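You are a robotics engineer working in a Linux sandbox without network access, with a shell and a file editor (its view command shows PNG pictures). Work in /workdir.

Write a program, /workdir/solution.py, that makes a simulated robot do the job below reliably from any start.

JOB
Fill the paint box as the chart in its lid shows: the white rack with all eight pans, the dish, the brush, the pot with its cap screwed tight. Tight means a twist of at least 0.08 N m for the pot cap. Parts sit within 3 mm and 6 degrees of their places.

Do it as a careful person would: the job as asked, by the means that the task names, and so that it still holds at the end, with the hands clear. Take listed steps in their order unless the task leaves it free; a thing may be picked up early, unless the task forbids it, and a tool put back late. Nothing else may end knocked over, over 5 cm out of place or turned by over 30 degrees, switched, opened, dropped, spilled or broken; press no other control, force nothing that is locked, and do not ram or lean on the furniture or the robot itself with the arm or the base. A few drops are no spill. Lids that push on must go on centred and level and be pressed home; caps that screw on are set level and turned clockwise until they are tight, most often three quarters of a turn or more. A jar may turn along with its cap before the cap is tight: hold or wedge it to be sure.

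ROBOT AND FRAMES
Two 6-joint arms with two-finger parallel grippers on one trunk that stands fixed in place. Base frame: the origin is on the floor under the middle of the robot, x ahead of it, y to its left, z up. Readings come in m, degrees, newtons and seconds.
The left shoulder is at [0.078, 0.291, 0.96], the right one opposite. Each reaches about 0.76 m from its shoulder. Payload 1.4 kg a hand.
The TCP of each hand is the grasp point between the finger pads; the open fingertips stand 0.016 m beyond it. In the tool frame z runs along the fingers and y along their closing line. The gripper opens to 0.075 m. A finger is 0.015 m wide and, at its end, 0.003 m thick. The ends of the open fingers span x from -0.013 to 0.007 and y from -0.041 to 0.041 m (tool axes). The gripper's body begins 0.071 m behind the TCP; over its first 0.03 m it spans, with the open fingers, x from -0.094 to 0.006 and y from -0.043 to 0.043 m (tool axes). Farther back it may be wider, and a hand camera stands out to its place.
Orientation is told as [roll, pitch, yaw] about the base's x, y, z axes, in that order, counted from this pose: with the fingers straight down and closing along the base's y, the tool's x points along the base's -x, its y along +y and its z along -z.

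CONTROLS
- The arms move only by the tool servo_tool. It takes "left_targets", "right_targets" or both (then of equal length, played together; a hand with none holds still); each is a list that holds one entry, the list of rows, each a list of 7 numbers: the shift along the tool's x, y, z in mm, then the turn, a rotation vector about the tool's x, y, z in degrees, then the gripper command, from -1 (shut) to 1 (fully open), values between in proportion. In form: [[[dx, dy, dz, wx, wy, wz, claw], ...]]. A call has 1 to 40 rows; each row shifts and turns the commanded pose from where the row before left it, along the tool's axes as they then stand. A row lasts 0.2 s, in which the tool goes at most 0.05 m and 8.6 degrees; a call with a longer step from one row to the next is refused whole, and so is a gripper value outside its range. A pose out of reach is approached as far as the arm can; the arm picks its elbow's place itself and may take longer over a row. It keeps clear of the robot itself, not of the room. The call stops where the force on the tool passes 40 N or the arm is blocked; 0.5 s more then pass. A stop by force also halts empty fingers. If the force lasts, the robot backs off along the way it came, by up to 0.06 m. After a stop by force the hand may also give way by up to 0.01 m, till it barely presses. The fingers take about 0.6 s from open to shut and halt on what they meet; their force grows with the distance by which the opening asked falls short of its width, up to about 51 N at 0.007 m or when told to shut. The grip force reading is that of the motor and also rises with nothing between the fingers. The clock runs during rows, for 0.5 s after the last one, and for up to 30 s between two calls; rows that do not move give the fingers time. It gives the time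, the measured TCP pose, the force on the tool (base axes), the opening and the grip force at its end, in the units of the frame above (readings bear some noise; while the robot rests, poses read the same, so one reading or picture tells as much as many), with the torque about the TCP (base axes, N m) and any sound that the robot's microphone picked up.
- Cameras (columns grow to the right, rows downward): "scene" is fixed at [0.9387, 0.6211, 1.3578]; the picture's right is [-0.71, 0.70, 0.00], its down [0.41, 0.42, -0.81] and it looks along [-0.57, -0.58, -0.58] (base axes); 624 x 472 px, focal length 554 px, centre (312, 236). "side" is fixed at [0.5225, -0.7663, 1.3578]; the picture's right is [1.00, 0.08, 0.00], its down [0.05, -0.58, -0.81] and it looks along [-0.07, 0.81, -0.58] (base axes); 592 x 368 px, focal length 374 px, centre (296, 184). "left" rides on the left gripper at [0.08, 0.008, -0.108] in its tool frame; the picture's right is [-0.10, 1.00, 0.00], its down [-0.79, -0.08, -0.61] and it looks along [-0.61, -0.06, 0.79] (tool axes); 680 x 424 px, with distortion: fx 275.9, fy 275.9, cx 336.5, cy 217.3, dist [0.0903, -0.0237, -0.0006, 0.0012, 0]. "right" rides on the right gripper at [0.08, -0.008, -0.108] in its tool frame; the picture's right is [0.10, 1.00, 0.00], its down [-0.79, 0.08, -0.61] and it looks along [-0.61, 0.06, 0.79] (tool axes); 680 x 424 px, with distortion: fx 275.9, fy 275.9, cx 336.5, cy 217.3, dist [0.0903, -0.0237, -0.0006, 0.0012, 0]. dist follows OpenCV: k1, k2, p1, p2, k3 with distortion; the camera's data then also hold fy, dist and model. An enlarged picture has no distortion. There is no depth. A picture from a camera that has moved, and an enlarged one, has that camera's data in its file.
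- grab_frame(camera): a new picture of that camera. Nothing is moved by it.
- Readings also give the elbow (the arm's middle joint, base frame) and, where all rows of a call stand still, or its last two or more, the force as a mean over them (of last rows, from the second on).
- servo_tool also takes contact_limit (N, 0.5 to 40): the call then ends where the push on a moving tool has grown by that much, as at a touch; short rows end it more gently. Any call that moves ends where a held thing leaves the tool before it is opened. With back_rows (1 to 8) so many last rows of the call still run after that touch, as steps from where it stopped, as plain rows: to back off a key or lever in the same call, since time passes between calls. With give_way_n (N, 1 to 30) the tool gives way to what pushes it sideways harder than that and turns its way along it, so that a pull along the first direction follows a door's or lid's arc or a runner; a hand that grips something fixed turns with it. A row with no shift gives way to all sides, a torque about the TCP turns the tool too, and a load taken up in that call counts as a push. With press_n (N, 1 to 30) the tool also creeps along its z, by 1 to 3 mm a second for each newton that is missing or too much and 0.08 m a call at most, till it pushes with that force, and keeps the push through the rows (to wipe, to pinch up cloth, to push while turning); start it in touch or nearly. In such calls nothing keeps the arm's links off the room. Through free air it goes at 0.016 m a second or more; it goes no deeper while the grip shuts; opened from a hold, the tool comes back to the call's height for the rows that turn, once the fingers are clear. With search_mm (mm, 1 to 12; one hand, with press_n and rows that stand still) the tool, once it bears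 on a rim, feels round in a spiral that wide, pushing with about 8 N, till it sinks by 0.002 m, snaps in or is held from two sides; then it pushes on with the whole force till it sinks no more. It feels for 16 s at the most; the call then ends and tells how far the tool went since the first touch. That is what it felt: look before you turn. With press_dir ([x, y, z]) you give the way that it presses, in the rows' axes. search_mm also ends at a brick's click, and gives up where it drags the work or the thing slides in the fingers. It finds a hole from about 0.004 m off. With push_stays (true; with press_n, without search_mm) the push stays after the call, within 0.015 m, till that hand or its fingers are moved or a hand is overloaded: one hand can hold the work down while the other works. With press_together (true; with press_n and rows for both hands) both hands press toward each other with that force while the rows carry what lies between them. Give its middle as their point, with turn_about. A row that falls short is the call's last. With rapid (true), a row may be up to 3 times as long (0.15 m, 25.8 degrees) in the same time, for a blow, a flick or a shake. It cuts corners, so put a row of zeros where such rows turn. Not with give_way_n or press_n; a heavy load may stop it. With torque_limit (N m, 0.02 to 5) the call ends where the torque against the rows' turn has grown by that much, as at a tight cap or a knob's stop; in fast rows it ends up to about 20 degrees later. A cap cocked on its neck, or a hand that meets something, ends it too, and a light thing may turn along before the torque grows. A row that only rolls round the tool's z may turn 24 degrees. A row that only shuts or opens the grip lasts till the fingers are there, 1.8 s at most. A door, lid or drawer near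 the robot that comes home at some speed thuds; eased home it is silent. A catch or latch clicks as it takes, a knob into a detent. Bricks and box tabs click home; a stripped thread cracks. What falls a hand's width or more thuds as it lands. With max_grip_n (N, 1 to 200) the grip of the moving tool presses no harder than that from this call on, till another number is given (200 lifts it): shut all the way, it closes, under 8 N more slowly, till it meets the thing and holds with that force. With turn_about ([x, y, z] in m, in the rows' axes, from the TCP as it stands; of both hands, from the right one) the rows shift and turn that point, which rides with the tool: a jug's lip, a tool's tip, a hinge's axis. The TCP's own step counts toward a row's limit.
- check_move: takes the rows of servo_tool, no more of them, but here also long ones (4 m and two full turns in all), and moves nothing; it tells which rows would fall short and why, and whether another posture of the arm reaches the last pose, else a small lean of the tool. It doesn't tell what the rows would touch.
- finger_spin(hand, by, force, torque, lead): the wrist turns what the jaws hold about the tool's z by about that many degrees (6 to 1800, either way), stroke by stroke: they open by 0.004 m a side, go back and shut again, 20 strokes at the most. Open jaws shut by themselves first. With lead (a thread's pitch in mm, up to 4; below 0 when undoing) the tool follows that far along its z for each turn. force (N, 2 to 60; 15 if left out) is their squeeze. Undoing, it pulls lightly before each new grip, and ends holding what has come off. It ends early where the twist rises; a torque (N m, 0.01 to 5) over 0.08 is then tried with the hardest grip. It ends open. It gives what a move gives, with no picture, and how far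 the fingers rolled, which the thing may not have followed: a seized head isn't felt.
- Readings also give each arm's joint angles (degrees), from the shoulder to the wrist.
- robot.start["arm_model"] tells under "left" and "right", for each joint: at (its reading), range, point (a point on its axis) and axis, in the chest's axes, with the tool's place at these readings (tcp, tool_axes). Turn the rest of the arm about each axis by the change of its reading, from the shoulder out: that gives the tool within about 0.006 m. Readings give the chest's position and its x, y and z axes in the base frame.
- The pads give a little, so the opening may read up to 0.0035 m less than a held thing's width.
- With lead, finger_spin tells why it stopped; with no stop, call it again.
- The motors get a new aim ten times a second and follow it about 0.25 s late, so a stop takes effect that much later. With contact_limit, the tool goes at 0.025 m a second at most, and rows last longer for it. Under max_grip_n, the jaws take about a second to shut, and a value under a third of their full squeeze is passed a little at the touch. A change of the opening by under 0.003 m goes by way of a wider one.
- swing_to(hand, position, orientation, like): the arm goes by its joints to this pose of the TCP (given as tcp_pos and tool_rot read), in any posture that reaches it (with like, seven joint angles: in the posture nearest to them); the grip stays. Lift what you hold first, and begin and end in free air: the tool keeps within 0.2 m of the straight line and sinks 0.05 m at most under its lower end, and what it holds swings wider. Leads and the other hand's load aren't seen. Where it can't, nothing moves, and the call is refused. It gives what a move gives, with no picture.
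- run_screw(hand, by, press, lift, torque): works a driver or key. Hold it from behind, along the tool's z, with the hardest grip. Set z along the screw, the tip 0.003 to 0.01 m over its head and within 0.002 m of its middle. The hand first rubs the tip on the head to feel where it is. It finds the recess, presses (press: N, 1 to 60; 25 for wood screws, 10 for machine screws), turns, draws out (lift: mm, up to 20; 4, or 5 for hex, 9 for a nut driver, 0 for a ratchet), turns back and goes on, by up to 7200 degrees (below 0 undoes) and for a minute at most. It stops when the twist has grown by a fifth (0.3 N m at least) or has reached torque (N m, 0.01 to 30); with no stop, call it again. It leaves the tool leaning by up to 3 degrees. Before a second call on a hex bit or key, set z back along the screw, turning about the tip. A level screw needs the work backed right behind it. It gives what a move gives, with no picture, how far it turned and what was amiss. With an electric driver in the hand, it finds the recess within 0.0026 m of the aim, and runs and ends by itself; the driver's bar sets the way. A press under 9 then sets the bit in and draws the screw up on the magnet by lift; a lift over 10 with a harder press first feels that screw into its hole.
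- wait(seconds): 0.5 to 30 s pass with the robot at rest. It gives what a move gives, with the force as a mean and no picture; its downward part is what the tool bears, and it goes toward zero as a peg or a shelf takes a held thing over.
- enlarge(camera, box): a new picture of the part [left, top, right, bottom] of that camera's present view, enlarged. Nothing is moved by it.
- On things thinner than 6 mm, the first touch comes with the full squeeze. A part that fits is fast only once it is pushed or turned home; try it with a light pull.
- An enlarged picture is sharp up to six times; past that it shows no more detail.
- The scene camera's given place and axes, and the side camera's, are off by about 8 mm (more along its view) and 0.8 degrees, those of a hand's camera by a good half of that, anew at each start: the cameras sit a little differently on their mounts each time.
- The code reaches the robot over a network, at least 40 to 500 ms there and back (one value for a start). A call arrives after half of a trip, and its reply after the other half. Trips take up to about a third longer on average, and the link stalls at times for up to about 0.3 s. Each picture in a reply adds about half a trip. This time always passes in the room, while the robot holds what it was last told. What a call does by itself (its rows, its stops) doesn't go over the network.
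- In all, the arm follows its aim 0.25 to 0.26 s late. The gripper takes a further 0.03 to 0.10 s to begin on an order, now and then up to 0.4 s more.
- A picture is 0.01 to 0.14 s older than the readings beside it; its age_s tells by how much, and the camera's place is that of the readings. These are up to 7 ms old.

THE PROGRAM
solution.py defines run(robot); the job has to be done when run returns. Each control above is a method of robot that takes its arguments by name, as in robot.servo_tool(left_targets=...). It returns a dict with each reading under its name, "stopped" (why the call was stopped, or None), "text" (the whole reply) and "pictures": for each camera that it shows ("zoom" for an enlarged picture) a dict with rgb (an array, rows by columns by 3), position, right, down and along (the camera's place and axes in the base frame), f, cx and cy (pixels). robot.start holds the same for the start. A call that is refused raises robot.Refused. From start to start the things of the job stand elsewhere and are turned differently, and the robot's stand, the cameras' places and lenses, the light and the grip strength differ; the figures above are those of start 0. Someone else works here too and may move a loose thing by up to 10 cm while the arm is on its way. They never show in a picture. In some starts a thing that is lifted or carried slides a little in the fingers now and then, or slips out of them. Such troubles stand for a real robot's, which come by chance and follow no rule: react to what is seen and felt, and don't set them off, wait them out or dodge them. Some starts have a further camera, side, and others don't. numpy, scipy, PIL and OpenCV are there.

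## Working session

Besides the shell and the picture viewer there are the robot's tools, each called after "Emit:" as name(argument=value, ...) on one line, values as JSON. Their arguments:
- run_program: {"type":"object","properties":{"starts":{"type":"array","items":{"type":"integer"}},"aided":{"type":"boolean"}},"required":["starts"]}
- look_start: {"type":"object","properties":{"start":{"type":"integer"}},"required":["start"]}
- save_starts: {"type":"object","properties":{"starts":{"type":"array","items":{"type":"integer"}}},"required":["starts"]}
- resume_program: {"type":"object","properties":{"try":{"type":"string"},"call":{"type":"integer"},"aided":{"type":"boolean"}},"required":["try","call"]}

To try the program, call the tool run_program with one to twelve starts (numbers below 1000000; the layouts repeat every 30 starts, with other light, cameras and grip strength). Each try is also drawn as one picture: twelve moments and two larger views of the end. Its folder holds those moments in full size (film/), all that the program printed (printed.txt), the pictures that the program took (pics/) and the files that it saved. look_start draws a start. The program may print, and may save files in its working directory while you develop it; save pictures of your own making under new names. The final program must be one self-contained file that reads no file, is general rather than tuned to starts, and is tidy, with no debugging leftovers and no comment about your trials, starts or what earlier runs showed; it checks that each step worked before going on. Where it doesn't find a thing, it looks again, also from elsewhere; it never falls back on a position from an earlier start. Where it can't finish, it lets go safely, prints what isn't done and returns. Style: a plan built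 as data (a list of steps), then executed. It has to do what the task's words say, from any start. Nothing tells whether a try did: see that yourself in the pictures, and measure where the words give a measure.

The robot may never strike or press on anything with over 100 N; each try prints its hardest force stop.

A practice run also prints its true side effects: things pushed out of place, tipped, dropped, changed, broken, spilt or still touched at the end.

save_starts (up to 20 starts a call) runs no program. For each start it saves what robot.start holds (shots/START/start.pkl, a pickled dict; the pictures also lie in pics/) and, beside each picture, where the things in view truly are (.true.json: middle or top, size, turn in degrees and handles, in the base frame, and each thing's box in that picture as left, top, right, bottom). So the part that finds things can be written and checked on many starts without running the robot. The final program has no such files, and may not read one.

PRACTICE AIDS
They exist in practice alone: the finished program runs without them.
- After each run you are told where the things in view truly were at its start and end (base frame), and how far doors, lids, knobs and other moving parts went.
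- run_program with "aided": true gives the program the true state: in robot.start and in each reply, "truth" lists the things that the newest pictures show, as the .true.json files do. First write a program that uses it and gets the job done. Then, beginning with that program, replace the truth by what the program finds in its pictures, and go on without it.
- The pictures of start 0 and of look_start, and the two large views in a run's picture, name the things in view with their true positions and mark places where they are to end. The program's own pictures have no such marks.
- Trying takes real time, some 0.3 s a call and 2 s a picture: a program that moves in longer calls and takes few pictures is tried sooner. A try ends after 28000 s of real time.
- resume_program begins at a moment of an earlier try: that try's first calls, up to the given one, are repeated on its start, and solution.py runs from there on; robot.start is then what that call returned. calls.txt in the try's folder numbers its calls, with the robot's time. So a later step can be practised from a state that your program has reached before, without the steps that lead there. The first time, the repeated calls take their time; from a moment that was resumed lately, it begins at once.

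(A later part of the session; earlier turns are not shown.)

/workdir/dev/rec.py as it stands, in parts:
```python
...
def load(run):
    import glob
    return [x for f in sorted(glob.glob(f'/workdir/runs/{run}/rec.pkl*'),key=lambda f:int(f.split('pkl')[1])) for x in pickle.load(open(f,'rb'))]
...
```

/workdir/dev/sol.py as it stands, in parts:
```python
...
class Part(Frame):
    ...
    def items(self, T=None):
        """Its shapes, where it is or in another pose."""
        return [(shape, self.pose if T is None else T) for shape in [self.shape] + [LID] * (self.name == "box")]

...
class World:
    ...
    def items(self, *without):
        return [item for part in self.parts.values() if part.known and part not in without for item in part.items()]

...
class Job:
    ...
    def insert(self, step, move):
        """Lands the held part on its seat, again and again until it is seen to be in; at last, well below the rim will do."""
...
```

```bash
cd /workdir; cat > tools/e1.py <<'E'
import sys;sys.path.insert(0,'/workdir/dev')
import rec,numpy as np
P={'pan rack':(39.5,0),'mixing dish':(-8,-30),'water pot':(-21,85),'pot cap':(-21,85),'paint brush':(-48,-30)}
W=[s*(20.5+25.5*k) for s,k in [(1,3),(1,2),(1,1),(1,0),(-1,0),(-1,1),(-1,2),(-1,3)]]
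for c,y in zip("yellow orange red pink purple blue green black".split(),W): P[c+' paint pan']=(39.5,y)
def check(T):
    b=T['paint box'];a=np.radians(b['yaw']+90);a=(a+np.pi/2)%np.pi-np.pi/2
    R=np.array([[np.cos(a),np.sin(a)],[-np.sin(a),np.cos(a)]])
    out=[]
    for n,p in P.items():
        t=T[n];e=R@(np.array(t['centre'][:2])-b['centre'][:2])*1e3-p
        out.append(f"{n.split()[-1 if 'paint pan' not in n else 0][:5]} {e[0]:.0f},{e[1]:.0f} z{t['centre'][2]*1e3-760:.0f} y{(t['yaw']-b['yaw']+90)%180-90:.0f} t{t['tilt']}")
    return ' | '.join(out)
if __name__=='__main__':
  for run in sys.argv[1:]:
    log=rec.load(run);T={}
    for n,k,r in log:
        for t in r.get('truth',[]): T[t['name']]=t
    print(run,check(T))
E
python tools/e1.py $(cd runs; ls -d 035_*)
```

```text
035_start211 rack -0,0 z22 y0 t0 | dish -1,0 z16 y0 t0 | pot 0,-1 z22 y0 t0 | cap 0,-1 z34 y46 t0 | brush -1,-1 z22 y0 t15 | yello 0,-1 z20 y0 t0 | orang -0,-0 z20 y0 t0 | red -1,-1 z20 y0 t0 | pink -0,-0 z20 y0 t0 | purpl 0,-0 z20 y0 t0 | blue -0,-1 z20 y0 t0 | green 0,-0 z20 y0 t0 | black -0,0 z20 y0 t0
035_start241 rack 1,0 z22 y0 t0 | dish 0,1 z16 y0 t0 | pot 0,0 z22 y0 t0 | cap 0,0 z34 y61 t0 | brush 1,2 z22 y0 t15 | yello 0,1 z20 y0 t0 | orang 1,1 z20 y0 t0 | red 0,1 z20 y0 t0 | pink 1,1 z20 y0 t0 | purpl 0,1 z20 y0 t0 | blue 1,1 z20 y0 t0 | green 0,1 z20 y0 t0 | black 1,1 z20 y0 t0
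035_start300 rack -0,0 z22 y0 t0 | dish -1,1 z16 y0 t0 | pot -1,-1 z22 y0 t0 | cap -1,-1 z34 y51 t0 | brush -1,1 z22 y1 t15 | yello -1,1 z20 y0 t0 | orang -0,0 z20 y0 t0 | red -1,1 z20 y0 t0 | pink -1,1 z20 y0 t0 | purpl -1,1 z20 y0 t0 | blue -1,1 z20 y0 t0 | green -1,0 z20 y0 t0 | black -1,1 z20 y0 t0
035_start307 rack -0,1 z22 y1 t0 | dish 0,0 z16 y0 t0 | pot -1,0 z22 y0 t0 | cap -1,0 z34 y-3 t0 | brush -0,-0 z22 y1 t45 | yello -1,1 z20 y1 t0 | orang -1,1 z20 y1 t0 | red -1,1 z20 y1 t0 | pink -1,1 z20 y1 t0 | purpl -0,0 z20 y1 t0 | blue 0,1 z20 y1 t0 | green 1,0 z20 y1 t0 | black 1,1 z20 y1 t0
035_start309 rack -0,-1 z22 y0 t0 | dish -1,1 z16 y0 t0 | pot -0,-0 z22 y0 t0 | cap -0,-0 z34 y53 t0 | brush -1,0 z22 y-1 t15 | yello -1,1 z20 y0 t0 | orang -0,-0 z20 y0 t0 | red -1,0 z20 y0 t0 | pink -1,-0 z20 y0 t0 | purpl -1,-0 z20 y0 t0 | blue -1,0 z20 y0 t0 | green -0,-0 z20 y0 t0 | black -1,0 z20 y0 t0
035_start310 rack -1,-1 z22 y0 t0 | dish -1,-1 z16 y0 t0 | pot 0,0 z22 y-90 t0 | cap 0,0 z34 y-16 t0 | brush -1,-1 z22 y0 t45 | yello -0,-1 z20 y0 t0 | orang -1,-1 z20 y0 t0 | red -0,-1 z20 y0 t0 | pink -0,-1 z20 y0 t0 | purpl -1,-1 z20 y0 t0 | blue -1,-1 z20 y0 t0 | green -0,-1 z20 y0 t0 | black -1,-1 z20 y0 t0
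035_start312 rack 1,-1 z22 y0 t0 | dish -0,-0 z16 y0 t0 | pot 1,0 z22 y-1 t0 | cap 1,0 z34 y71 t0 | brush -0,-1 z22 y0 t45 | yello 2,-1 z20 y0 t0 | orang 1,-0 z20 y0 t0 | red 1,-1 z20 y0 t0 | pink 1,-0 z20 y0 t0 | purpl 1,-0 z20 y0 t0 | blue 0,-1 z20 y0 t0 | green 0,-1 z20 y0 t0 | black -0,-0 z20 y0 t0
035_start313 rack -1,1 z22 y0 t0 | dish -0,-0 z16 y0 t0 | pot -0,1 z22 y0 t0 | cap -0,1 z34 y14 t0 | brush 0,1 z22 y0 t15 | yello -1,1 z20 y0 t0 | orang -1,0 z20 y0 t0 | red -0,1 z20 y0 t0 | pink 0,0 z20 y0 t0 | purpl -0,0 z20 y0 t0 | blue 0,1 z20 y0 t0 | green -0,1 z20 y0 t0 | black 0,1 z20 y0 t0
035_start316 rack 1,1 z22 y0 t0 | dish 1,0 z16 y0 t0 | pot -1,-0 z22 y-90 t0 | cap -1,-0 z34 y-62 t0 | brush 1,0 z22 y1 t15 | yello -0,1 z20 y0 t0 | orang -0,2 z20 y0 t0 | red -0,1 z20 y0 t0 | pink 1,2 z20 y0 t0 | purpl 1,1 z20 y1 t0 | blue 1,1 z20 y0 t0 | green 1,2 z20 y0 t0 | black 2,1 z20 y0 t0
035_start317 rack 0,0 z22 y0 t0 | dish -0,0 z16 y0 t0 | pot -0,-0 z22 y-1 t0 | cap -0,-0 z34 y71 t0 | brush 0,1 z22 y0 t15 | yello 0,0 z20 y0 t0 | orang 0,-0 z20 y0 t0 | red -1,0 z20 y0 t0 | pink 0,-1 z20 y0 t0 | purpl 0,-0 z20 y0 t0 | blue 0,0 z20 y0 t0 | green 0,-0 z20 y0 t0 | black -1,0 z20 y0 t0
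035_start319 rack -1,-1 z22 y0 t0 | dish -0,-1 z16 y0 t0 | pot 1,0 z22 y89 t0 | cap 1,0 z34 y1 t0 | brush 1,0 z22 y0 t15 | yello 0,-1 z20 y0 t0 | orang 0,-0 z20 y0 t0 | red 0,-1 z20 y0 t0 | pink 0,-0 z20 y0 t0 | purpl -1,-1 z20 y0 t0 | blue -1,-1 z20 y0 t0 | green -1,-2 z20 y0 t0 | black -1,-1 z20 y0 t0
035_start33 rack 0,-1 z22 y0 t0 | dish 0,0 z16 y0 t0 | pot 0,0 z22 y89 t0 | cap 0,0 z34 y84 t0 | brush 1,-0 z22 y0 t15 | yello 1,-1 z20 y0 t0 | orang 1,-0 z20 y0 t0 | red 1,-1 z20 y0 t0 | pink 1,-0 z20 y0 t0 | purpl 1,-0 z20 y0 t0 | blue 1,0 z20 y0 t0 | green 0,-0 z20 y0 t0 | black 1,-1 z20 y0 t0
```

```bash
cd /workdir && sed -n 620,1150p dev/sol.py
```

```text
    floor = np.diag(np.repeat([across, across / size], 3) ** 2)
    floor[:3, :3] += np.outer(ray, ray) * (1.3 * across / size) ** 2
    return lever(origin - middle) @ floor @ lever(origin - middle).T


def measure(view, shape, prior, doubt, others):
    """Fits a shape that is expected at a pose, within a doubt, to the edges in a view."""
    T, expectation = search(view, shape, prior, doubt, others), np.linalg.inv(doubt)
    for reach in (6, 4, 3, 2):
        if reach in (6, 3):
            outline = Outline(view, shape, T, others, 2000, 1.5)
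            if len(outline.points) < 12:
                return NO_FIT
        if reach < 4:
            outline.allow_for_shade(T)
        found, strength = outline.match(T, reach)
        for share in (0.6, 0.45, 0.3, 0.25):
            misfit, J = outline.misfit(T, found), outline.slopes(T, outline.across)
            weight = outline.weight * strength / (1 + (misfit / max(0.8, reach * share)) ** 2) ** 2
            weight *= 2 * min(1, 40 / max(weight.sum(), 1e-9))
            information = J.T @ (J * weight[:, None])
            T = nudge(T, np.linalg.solve(information + expectation, J.T @ (weight * misfit) - expectation @ offset(T, prior)))
    edges = np.average(strength * np.exp(-0.5 * (outline.misfit(T, found) / 1.3) ** 2), weights=outline.weight)
    shown, colours = surface_check(view, shape, T, others)
    floor = fit_floor(view, apply(T, outline.points), T[:3, 3])
    return Fit(T, edges, min(1, 0.25 + colours), shown, information, (information + expectation) @ offset(T, prior), floor)


def spot(view, colours, patch, yaws, others):
    """The few places and headings where a patch of some colours shows best on the table, beside other things."""
    hx, hy, height = np.array(patch) * MM
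    rgb = cv2.GaussianBlur(view.rgb, (0, 0), 0.7)
    mask = view.from_above(np.max([likeness(rgb, COLOURS[colour]) for colour in colours], axis=0) * view.beside(others), height)
    n = int(np.hypot(hx, hy) / CELL) + 6
    x, y = np.mgrid[-n:n + 1, -n:n + 1] * CELL
    responses = []
    for yaw in yaws:
        outside = np.maximum(np.abs(x * np.cos(yaw) + y * np.sin(yaw)) - hx, np.abs(y * np.cos(yaw) - x * np.sin(yaw)) - hy)
        core, ring = outside <= 0, (outside > 0.004) & (outside < 0.01)
        responses.append(cv2.filter2D(mask, -1, (core / core.sum() - 0.8 * ring / ring.sum()).astype(np.float32),
                                      borderType=cv2.BORDER_CONSTANT))
    best, places = np.max(responses, axis=0), []
    while len(places) < 3 and best.max() > 0.15:
        i, j = np.unravel_index(best.argmax(), best.shape)
        places.append(on_table(*TABLE_CELLS[i, j, :2], yaws[np.argmax([r[i, j] for r in responses])]))
        best[np.linalg.norm(TABLE_CELLS - TABLE_CELLS[i, j], axis=2) < 0.025] = 0
    return places


def ways_of_lying(view, shape, point, faces, others):
    """The poses that fit best of those in which a shape lies on one of some faces near a point, at whatever height."""
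    reach = 0.3 * shape.radius + 0.009
    grid = np.array([(x, y, 0) for x in np.linspace(-reach, reach, 13) for y in np.linspace(-reach, reach, 13)])
    pixels = view.project(point + grid)
    ground = np.percentile(np.maximum(view.eye[2] + view.trace(others, pixels)[0] * view.rays(pixels)[:, 2], TABLE), 75)
    blur, ray, ways = max(1, 0.09 * reach * view.f / np.linalg.norm(point - view.eye)), point - view.eye, []
    for face, yaw in itertools.product(faces, np.arange(0, 2 * np.pi, min(15 * DEG, 0.008 / shape.radius))):
        height = min(ground, TABLE + 0.025) + np.abs(face[2]) @ (shape.high - shape.middle)
        T = pose(Rz(yaw) @ face, view.eye + ray * (height - view.eye[2]) / ray[2]) @ shift(*-shape.middle)
        outline = Outline(view, shape, T, [], 400, 2.5)
        if len(outline.points) > 12:
            poses = np.array([shift(*step) @ T for step in grid])
            scores = outline.scores(poses, blur)
            ways.append((scores.max(), poses[scores.argmax()]))
    return sorted(ways, key=lambda way: -way[0])[:8]


# ---------------------------------------------------------------- the parts and how they can be held

# A grip: the headings that the hand may have on the part, the width between the pads, the height of the
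# lowest fingertip corner, how far each finger stands off before it shuts, how far short of the middle it
# takes hold, how much less it is liked than a plain one, and how far to the left of the middle it lies.
Grip = namedtuple("Grip", "headings width tips gap short cost aside", defaults=(0, 0, 0))
# The axes of a part that stands upright, lies on its side, stands on its head, and stands on its end.
FACES = [np.eye(3), Ry(np.pi / 2), Ry(np.pi), Rx(np.pi / 2)]
# How a part is looked for: its main colour, that colour's half-sizes and height, the headings and the variants
# to try, the score that tells it near its last place, the score that tells it anywhere, the faces that it may
# fall on, and for a hollow part which side is plain: 1 for its top, -1 for its underside.
Look = namedtuple("Look", "colour patch yaws variants sure certain faces plain", defaults=(FACES[:1], 0))
# How a part is handled: the turns that leave it the same, its grips, and the squeeze and weight in newtons.
Handling = namedtuple("Handling", "turns grips squeeze weight", defaults=(0.0,))


def spins(count):
    return [pose(Rz(2 * np.pi * k / count)) for k in range(count)]


LOOKS = {
    "box": Look("lining", (60, 118, 9), np.arange(-40, 41, 8), spins(1), 0.48, 0.48),
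    "rack": Look("white", (18, 111, 8), np.arange(-90, 90, 6), spins(1), 0.48, 0.56, FACES[:2]),
    "dish": Look("white", (18, 60, 12), np.arange(-90, 90, 9), spins(1), 0.58, 0.66, FACES[:3], -1),
    "stand": Look("handle", (50, 50, 6), np.zeros(1), spins(1), 0.4, 0.4),
    "brush": Look("handle", (5, 60, 8), np.arange(-90, 90, 5), [T @ shift(y=-0.02) for T in spins(2)], 0.5, 0.7),
    "pot": Look("teal", (20, 20, 20), np.arange(-45, 45, 10), spins(1) + [pose(Rz(np.pi / 4))], 0.55, 0.6, FACES[:3], -1),
    "cap": Look("white", (16, 16, 12), np.zeros(1), spins(1), 0.62, 0.68, plain=1),
    **{paint: Look(paint, (14, 9, 15), np.arange(-90, 90, 12), spins(1), 0.62, 0.74, FACES) for paint in PAINTS}}
ROLLS = [shift(z=0.006) @ pose(Ry(a * DEG)) @ shift(z=-0.006) for a in (0, -12, 12, -24, 24)]
HANDLING = {
    "box": Handling(spins(1), [Grip((0,), 6.7, 11.5, 5, 8, 0, -121.6), Grip((0,), 6.7, 11.5, 4, -10, 1, 121.6)], 45),
    "rack": Handling(spins(1), [Grip((0, 180), 10.6, 20.5, 5), Grip((90, -90), 23.3, 15, 5)], 40, 1.1),
    "dish": Handling(spins(2), [Grip((0,), 46, 8, 4.5), Grip((90,), 36, 7.5, 6), Grip((90,), 36, 10, 6, 50, 3)], 25, 0.3),
    "brush": Handling(ROLLS, [Grip((90, -90), 11.5, 2, 7)], 25),
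    "pot": Handling(spins(4), [Grip((0,), 40, 10.5, 7), Grip((0,), 40, 14, 5, 15, 3), Grip((0,), 40, 15.5, 4, 16, 8),
                               Grip(range(0, 90, 15), 29, 21.5, 5, 0, 2)], 25, 0.2),
    "cap": Handling(spins(24), [Grip((0,), 37, 4.5, 7), Grip((0,), 37, 6.5, 4, 2, 4)], 25),
    **{paint: Handling(spins(2), [Grip((0,), 19, 7.5, 6), Grip((90,), 30, 7.5, 6), Grip((0,), 19, 9, 4, 9, 4)], 25) for paint in PAINTS}}
RAKE = Grip((), 0, 0, 0)
LEANS = np.array([0, 8, 16, 24, 30, 36, 42, 46, 50, 54, -10, -20, -30, -38]) * DEG
PAD = np.array([-0.001, 0, 0.0115])
TIP_CORNERS = np.array([[-0.0057, 0, 0.016], [0.0065, 0, 0.016]])


def face_for(up):
    """The face that a part lies on, given the upward direction in its own frame."""
    return FACES[np.argmax([up[2], abs(up[0]), -up[2], abs(up[1])])]


def grasps(handling):
    """Each way to hold a part: the grip, and the tool's pose in the part's frame."""
    found = []
    for grip in handling.grips:
        for heading, lean in itertools.product(np.array(grip.headings) * DEG, LEANS):
            R = tool_axes(heading, lean)
            place = -R @ PAD + Rz(heading) @ [-grip.short, grip.aside, 0] * MM
            found.append((grip, pose(R, (*place[:2], grip.tips * MM - (TIP_CORNERS @ R[2]).min()))))
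    return found


def rakes(shape, symmetry):
    """Each way to lay the shut fingertips over a part's far edge. On its side, the hand can lean and reach farther."""
    found = []
    for heading in np.arange(0, 360 / symmetry, 15) * DEG:
        line = shape.points[np.abs(shape.points @ Rz(heading)[:, 1]) < 1.5 * MM]
        edge = line[(line @ Rz(heading) @ [0.35, 0, 1]).argmax()]
        for lean, side in itertools.product(np.array([50, 56, 62, 68]) * DEG, (-1, 1)):
            found.append((RAKE, pose(tool_axes(heading, lean) @ Rz(side * np.pi / 2), edge) @ shift(0.002, side * 0.004, -0.009)))
    return found


def tumbles(shape):
    """Each way to pinch a part at its middle, from whatever side, so as to turn it over."""
    length, width, _ = (shape.high - shape.low) / MM
    return [(Grip((), across, 0, 5), pose(tool_axes(heading, lean), shape.middle) @ shift(*-PAD) @ shift(z=-0.003))
            for heading, across in ((0, width), (np.pi / 2, length)) if across < 50 for lean in np.arange(0, 360, 10) * DEG]


def with_margin(points):
    """Adds to each point of the hand the distance that it should keep from things."""
    return np.c_[points, np.minimum(0.8 * MM + 0.05 * np.linalg.norm(points - [0, 0, 0.016], axis=1), 8 * MM)]


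def balls(middles, radius):
    ways = np.array([way for way in itertools.product((-1, 0, 1), repeat=3) if any(way)])
    points = np.array(middles)[:, None] + radius * ways / np.linalg.norm(ways, axis=1)[:, None]
    return np.pad(points.reshape(-1, 3), ((0, 0), (0, 1)), constant_values=10 * MM)


FINGER_SKIN = {side: with_margin(np.vstack([shape.skin(0.009), shape.points[shape.points[:, 2] > -0.005][::2]]))
               for side, shape in FINGERS.items()}
BODY_SKIN = with_margin(np.vstack([PALM.skin(0.014), CAMERA.skin(0.014)]))
LINK_SKIN = {2: balls([(0.245 * t, 0, 0.06) for t in (0.4, 0.6, 0.8, 1)], 0.037),
             3: balls([(0.074, 0, z) for z in (0, 0.03, 0.06)] + [(0.035, 0, 0.06)], 0.032)}


def body_points(hand, q, width):
    """Points on the arm and the hand, with their margins."""
    frames = links(hand, q)
    skin = np.vstack([FINGER_SKIN[side] + [0, side * width / 2, 0, 0] for side in (-1, 1)] + [BODY_SKIN])
    groups = [(frames[-1], skin)] + [(frames[link], points) for link, points in LINK_SKIN.items()]
    return np.vstack([np.c_[apply(T, points[:, :3]), points[:, 3]] for T, points in groups])


def clearance(points, obstacles, table=True):
    """How many times its margin the tightest point keeps from the table and the obstacles; three is plenty."""
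    margin = points[:, 3]
    least = min(3, ((points[:, 2] - TABLE) / margin).min()) if table else 3
    for shape, T in obstacles:
        local = apply(inverse(T), points[:, :3])
        near = np.maximum(shape.low - local, local - shape.high).max(1) < least * margin
        if near.any():
            least = min(least, (shape.distance(local[near]) / margin[near]).min())
    return least


# ---------------------------------------------------------------- what is known about where things are

class Filter:
    """A Kalman filter over the errors of all frames, six numbers to each."""

    def __init__(self):
        self.frames, self.cov = [], np.zeros((0, 0))

    def update(self, H, information, pull, floor):
        gain = self.cov @ H.T @ np.linalg.inv(np.eye(6) + information @ (H @ self.cov @ H.T + floor))
        self.cov = self.cov - gain @ information @ H @ self.cov
        self.cov = (self.cov + self.cov.T) / 2
        for frame, twist in zip(self.frames, (gain @ pull).reshape(-1, 6)):
            frame.correct(twist)

    def mix(self, slot, rows):
        """Replaces the errors in a slot by a linear mix of all errors."""
        self.cov[slot] = rows @ self.cov
        self.cov[:, slot] = self.cov @ rows.T


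class Frame:
    """An uncertain pose that rides on a parent frame, or stands in the room."""

    def __init__(self, kalman, local, doubt, parent=None):
        self.kalman, self.slot = kalman, slice(len(kalman.cov), len(kalman.cov) + 6)
        kalman.frames.append(self)
        kalman.cov = np.pad(kalman.cov, (0, 6))
        self.reset(local, doubt, parent)

    @property
    def outer(self):
        return self.parent.pose if self.parent else np.eye(4)

    @property
    def pose(self):
        return self.outer @ self.local

    def own_slope(self, point):
        return lever(point - self.pose[:3, 3]) @ np.kron(np.eye(2), self.outer[:3, :3])

    def slope(self, point):
        """How the twist at a point that rides on this frame depends on the filter's errors."""
        H = self.parent.slope(point) if self.parent else np.zeros((6, len(self.kalman.cov)))
        H[:, self.slot] += self.own_slope(point)
        return H

    def correct(self, twist):
        self.local = nudge(self.local, twist)

    def loosen(self, doubt):
        self.kalman.cov[self.slot, self.slot] += doubt

    def fade(self, share):
        self.kalman.cov[self.slot] *= share
        self.kalman.cov[:, self.slot] *= share

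    def reset(self, local, doubt, parent=None):
        self.local, self.parent = local, parent
        self.fade(0)
        self.loosen(doubt)

    def attach(self, parent):
        """Lets the frame ride on another parent from where it is."""
        T = self.pose
        H = self.slope(T[:3, 3]) - (parent.slope(T[:3, 3]) if parent else 0)
        self.parent = parent
        self.local = inverse(self.outer) @ T
        self.kalman.mix(self.slot, np.kron(np.eye(2), self.outer[:3, :3].T) @ H)

    def against(self, other, local):
        """The offset from a pose on another frame, in that frame's axes, and how it depends on the errors."""
        point = self.pose[:3, 3]
        H = np.kron(np.eye(2), other.pose[:3, :3].T) @ (self.slope(point) - other.slope(point))
        return offset(inverse(other.pose) @ self.pose, local), H

    def expect(self, other, local, within):
        """Tells the filter that the pose on another frame is about this, within some mm and degrees."""
        off, H = self.against(other, local)
        information = np.diag((np.array(within) * UNITS) ** -2.0)
        self.kalman.update(H, information, -information @ off, 0)

    def surprise(self, other, local, within):
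        """By how many deviations the frame seems to be off a pose on another frame."""
        off, H = self.against(other, local)
        return deviations(off, H @ self.kalman.cov @ H.T + np.diag(np.array(within) * UNITS) ** 2)


class Linkage(Frame):
    """An arm's joints: they are off their readings by offsets, by the first one's play and by the wrist's sag."""

    def __init__(self, kalman, hand, base):
        super().__init__(kalman, np.eye(4), np.diag(np.array([0.5, 1, 1, 2, 1.3, 2.3]) * DEG) ** 2, base)
        self.hand, self.offsets, self.play, self.q = hand, np.zeros(6), 0.0, None

    def errors(self, q):
        return self.offsets + WRIST_GIVE * burden(self.hand, q) + self.play * np.eye(6)[0]

    def read(self, q):
        if self.q is not None:
            self.play = np.clip(self.play - (q - self.q)[0], -PLAY, PLAY)
        self.q = q
        self.correct(np.zeros(6))

    def own_slope(self, point):
        J = jacobian(self.hand, self.q + self.offsets, apply(inverse(self.outer), point))
        return np.kron(np.eye(2), self.outer[:3, :3]) @ J

    def correct(self, twist):
        self.offsets = self.offsets + twist
        self.local = forward(self.hand, self.q + self.errors(self.q))


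# ---------------------------------------------------------------- moving an arm with soft joints

# How far each joint trails its aim: after a long move, more for each N m of burden, and when nudged forward or back.
TRAIL, BURDENED_TRAIL = np.array([[0.34, 0.12, 0.08, 0.56, 0.6, 0.4], [0, 0.15, 0.15, 0, 0, 0]]) * DEG
BREAKAWAY = np.array([[0.26, 0.75, 0.32, 0.39, 0.49, 0.1], [0.25, 1.03, 0.45, 0.39, 0.5, 0.1]]) * DEG
# The robot keeps its last aim until the new one differs enough; a twitch of the last joint sees to that.
TWITCH = np.array([0, 0, 0, 0, 0, 0.65]) * DEG
TOOL_DOUBT, TOOL_JITTER = spread(1.1, 1.1, 0.28, 0.28), spread(0.15, 0.15, 0.04, 0.04)
NUDGE_SCATTER, NUDGE_REACH = np.array([0.2, 0.12, 0.13, 0.13, 0.11, 0.1]) * DEG, 2.5 * DEG
STIFFNESS = np.array([80, 80, 80, 10, 10, 10])
FULL_WIDTH = 0.075


def reported_pose(reply, hand):
    R = Rotation.from_euler("xyz", reply[f"{hand}_tool_rot"], degrees=True).as_matrix()
    return pose(R @ DOWN, reply[f"{hand}_tcp_pos"])


class Arm:
    """One arm. Postures are joint readings; poses are where the tool truly is, as the filter has it."""

    def __init__(self, robot, kalman, hand):
        self.robot, self.hand = robot, hand
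        pivot, L = shift(*shoulder(hand)), lever(-shoulder(hand))
        doubt = np.diag(np.r_[np.array([8, 2.5, 4]) * MM, np.array([0.3, 0.5, 0.15]) * DEG] ** 2)
        self.base = Frame(kalman, pivot @ pose(Ry(-DEG)) @ inverse(pivot), L @ doubt @ L.T)
        self.linkage = Linkage(kalman, hand, self.base)
        self.tool = Frame(kalman, np.eye(4), TOOL_DOUBT, self.linkage)
        self.aim = reported_pose(robot.start, hand)
        self.mount = inverse(self.aim) @ camera_pose(robot.start["pictures"][hand])
        self.camera = Frame(kalman, self.mount, spread(3, 5, 0.4, 0.4), self.tool)
        self.opening, self.width, self.breakaway = FULL_WIDTH, robot.start[f"{hand}_width"], BREAKAWAY.copy()
        self.linkage.read(joints(hand, self.aim))
        self.load = 0.0

    @property
    def q(self):
        return self.linkage.q

    def read(self, T):
        """Takes in a pose as the motors report it; the farther the arm went, the less its last error holds."""
        q = joints(self.hand, T)
        if q is not None:
            travel = np.abs(q - self.q).max()
            keep = np.exp(-travel / (30 * DEG))
            self.tool.local = nudge(np.eye(4), keep * offset(self.tool.local, np.eye(4)))
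            self.tool.fade(keep)
            self.tool.loosen((1 - keep ** 2) * TOOL_DOUBT + min(1, travel / (0.2 * DEG)) * TOOL_JITTER)
            swing = np.kron(np.eye(2), T[:3, :3].T) @ jacobian(self.hand, q, T[:3, 3])[:, 0] * min(abs(q - self.q)[0] / 2, 0.8 * PLAY)
            self.tool.loosen(np.outer(swing, swing))
            self.linkage.read(q)

    def posture(self, T):
        """The readings at which the tool, coming from where it is, truly is at a pose; or None."""
        q = joints(self.hand, inverse(self.base.local) @ T @ inverse(self.tool.local))
        if q is None:
            return None
        q = q - self.linkage.errors(q)
        if abs(q[0] - self.q[0]) > 0.05 * DEG:
            q[0] += self.linkage.play + PLAY * np.sign(q[0] - self.q[0])
        return q

    def pose_at(self, q):
        return self.base.local @ forward(self.hand, q + self.linkage.errors(q)) @ self.tool.local

    def body(self, q, width):
        points = body_points(self.hand, q + self.linkage.errors(q), width)
        return np.c_[apply(self.base.local, points[:, :3]), points[:, 3]]

    def rows_to(self, target):
        """The rows that aim the joints at a posture, higher by what the load makes them sag."""
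        claw, rows = float(np.clip(2 * self.opening / FULL_WIDTH - 1, -1, 1)), []
        q = target + jacobian(self.hand, target, forward(self.hand, target)[:3, 3])[2] * self.load / STIFFNESS
        start, way = self.aim, offset(forward(self.hand, q), self.aim)
        count = int(max(np.linalg.norm(way[:3]) / 0.048, np.linalg.norm(way[3:]) / (8.3 * DEG))) + 1
        for k in range(1, count + 1):
            step = inverse(self.aim) @ nudge(start, way * k / count)
            move, twist = (step[:3, 3] / MM).round(1), (turn_vector(step[:3, :3]) / DEG).round(2)
            self.aim = self.aim @ pose(turn(twist * DEG), move * MM)
            rows.append([*move.tolist(), *twist.tolist(), claw])
        return rows

    def send(self, aims, **options):
        """Aims the joints at each posture in turn, and gives the robot's last reply."""
        rows = [row for target in aims for row in self.rows_to(target)]
        for first in range(0, len(rows), 40):
            try:
                reply = self.robot.servo_tool(**{f"{self.hand}_targets": [rows[first:first + 40]]}, **options)
            except self.robot.Refused as refusal:
                reply = {**self.robot.wait(seconds=0.5), "stopped": str(refusal)}
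            self.width = reply[f"{self.hand}_width"]
            self.read(reported_pose(reply, self.hand))
            short = [key for key in reply if "out of reach" in key]
            if reply["stopped"] or short:
                self.renew_aim(reply)
                raise Trouble(f"the {self.hand} arm was stopped: {reply['stopped'] or short[0]}")
        return reply

    def renew_aim(self, reply):
        """After a stop the robot's aim is not known; a swing to where the tool stands sets it."""
        self.aim = reported_pose(reply, self.hand)
        with contextlib.suppress(self.robot.Refused):
            reply = self.robot.swing_to(hand=self.hand, position=reply[f"{self.hand}_tcp_pos"], orientation=reply[f"{self.hand}_tool_rot"])
            self.read(reported_pose(reply, self.hand))

    def trail(self, q):
        return TRAIL + BURDENED_TRAIL * np.abs(burden(self.hand, q))

    def follow(self, postures, pace=3.5 * DEG, **options):
        """Goes through postures, aiming ahead by what the joints trail, and comes to rest without strain."""
        aims, last = [], self.q
        for q in postures:
            lead = self.trail(q) * np.tanh((q - last) / (0.3 * DEG))
            count = int(max(np.abs(q - last).max() / pace, np.abs(offset(forward(self.hand, q), forward(self.hand, last))[3:]).sum() / (1.7 * pace))) + 1
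            aims += [last + (q - last) * k / count + lead for k in range(1, count + 1)]
            last = q
        return self.send([*aims, aims[-1] + TWITCH, aims[-1] - TWITCH, last + TWITCH, last], **options)

    def glide(self, T, pace=1.0 * DEG):
        """Goes to a pose nearby, about straight."""
        start = self.tool.pose
        way = offset(T, start)
        count = int(np.linalg.norm(way[:3]) / 0.03) + 1
        postures = [self.posture(nudge(start, way * k / count)) for k in range(1, count + 1)]
        if min(map(room, postures)) < 0:
            raise Trouble(f"the {self.hand} arm cannot reach there")
        self.follow(postures, pace)

    def drag(self, T):
        """Pulls something over the table, aiming beyond the pose by what friction holds back."""
        beyond = np.zeros(6)
        for _ in range(5):
            self.glide(nudge(T, beyond), 0.7 * DEG)
            left = offset(T, self.tool.pose) / UNITS * [1, 1, 0, 0, 0, 1]
            if np.abs(left).max() < 2.5:
                break
            beyond += np.clip(left, -12, 12) * UNITS
        self.send([self.q + TWITCH, self.q])

    def error(self, T, point):
        """The twist, at a point given in the tool's frame, that would bring the tool to a pose."""
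        return offset(T @ shift(*point), self.tool.pose @ shift(*point))

    def settle(self, T, point, tolerance):
        """Nudges as few joints as will do until the tool is at a pose, within a tolerance in mm and degrees."""
        tolerance, misses = np.array(tolerance) * UNITS, []
        for _ in range(8):
            error = self.error(T, point) / tolerance
            misses.append(np.abs(error).max())
            if misses[-1] < 1 or len(misses) > 3 and min(misses[-3:]) > max(2.5, 0.8 * misses[-4]):
                break
            J = jacobian(self.hand, self.q, apply(forward(self.hand, self.q), np.array(point))) / tolerance[:, None]
            J, error, options = np.vstack([J, np.eye(6) / NUDGE_REACH]), np.pad(error, (0, 6)), []
            for moved in list(itertools.product((False, True), repeat=6))[1:]:
                change = np.linalg.lstsq(J * moved, error, rcond=1e-9)[0] * moved
                options.append((((J @ change - error) ** 2).sum() + 0.5 * ((J * NUDGE_SCATTER * moved) ** 2).sum(), tuple(change)))
            change = np.array(min(options)[1])
            change *= min(1, 1.5 * NUDGE_REACH / np.abs(change).max())
            if room(self.q + change) < -0.5:
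                break
            self.nudge_joints(change)

    def nudge_joints(self, change):
        """Breaks the joints loose for a small change, and learns how much that takes."""
        start, sign = self.q, np.sign(change)
        if sign[0]:
            change[0] += self.linkage.play + PLAY * sign[0]
        side, joint = (sign < 0).astype(int), np.arange(6)
        peak = start + change + sign * self.breakaway[side, joint]
        self.send([peak + TWITCH, peak - TWITCH, peak + TWITCH, start + change - TWITCH, start + change])
        self.breakaway[side, joint] += 0.5 * sign * np.clip(start + change - self.q, -0.3 * DEG, 0.3 * DEG)
        self.breakaway = np.clip(self.breakaway, BREAKAWAY - 0.3 * DEG, BREAKAWAY + 0.5 * DEG)

    def strain(self, force, point):
        """How far beyond the joints to aim for the tool to push with a force at a point."""
        J = jacobian(self.hand, self.q, apply(forward(self.hand, self.q), np.array(point)))
        return J[:3].T @ force / STIFFNESS

    def press(self, newtons, point):
        """Pushes straight down on what the tool touches, and lets off again."""
        strain = self.strain(-newtons * UP, point)
        strain += self.trail(self.q) * np.tanh(strain / (0.5 * DEG))
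        ramp = np.linspace(0, 1, int(np.abs(strain).max() / (2 * DEG)) + 3)[1:]
        start = self.q
        self.send([start + strain * share for share in (*ramp, 1, 1)])
        pressed = self.q
        self.send([pressed + (start + strain - pressed) * (1 - share) for share in ramp])

    def grip(self, opening, **options):
        """Sets the jaws and waits for them; they take longer to shut gently than to open."""
        self.opening = opening
        self.send([self.q] * (3 if opening else 6), **options)


# ---------------------------------------------------------------- keeping track of the parts

SHAPES = {"box": box_shape(), "rack": rack_shape(), "dish": dish_shape(), "stand": stand_shape(), "brush": brush_shape(),
          "pot": pot_shape(), **{paint: Shape(pan_solids(paint), 1.2) for paint in PAINTS}, "cap": cap_shape()}
LID = lid_shape()
OPEN_FINGERS = Shape([solid for side in (-1, 1) for solid in placed(shift(y=side * FULL_WIDTH / 2), finger_solids(side)[:3])], 1.5)
UNKNOWN = spread(300, 0.3, 0.2, 60)
# How far a part may have gone unseen: on the table, off its seat, and between the pads.
MOVED, UNSEATED, SLID = spread(7, 0.1, 0.1, 8), spread(3, 3, 6, 6), np.diag(np.array([4, 1, 4, 2.5, 11, 2.5]) * UNITS) ** 2
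TUMBLED = spread(5, 8, 12, 8)
GOOD_FIT = 0.33
Guess = namedtuple("Guess", "score pose doubt")


class Part(Frame):
    def __init__(self, kalman, name):
        super().__init__(kalman, np.eye(4), UNKNOWN)
        self.name, self.shape, self.look, self.handling = name, SHAPES[name], LOOKS[name], HANDLING.get(name)
        self.found, self.ever_found, self.upset = False, False, False
        self.skin, self.small = self.shape.skin(0.008), self.shape.radius < 0.035
        self.grasps, self.seat = grasps(self.handling) if self.handling else [], None
        if self.small or name == "dish":
            self.grasps += rakes(self.shape, len(self.handling.turns)) + tumbles(self.shape)

    @property
    def home(self):
        return self.parent if isinstance(self.parent, Part) else None

    @property
    def held(self):
        return self.parent is not None and self.home is None

    @property
    def known(self):
        return self.found and (self.home is None or self.home.known)

    def rides_on(self, frame):
        return self.parent is frame or self.home is not None and self.home.rides_on(frame)

    def correct(self, twist):
```

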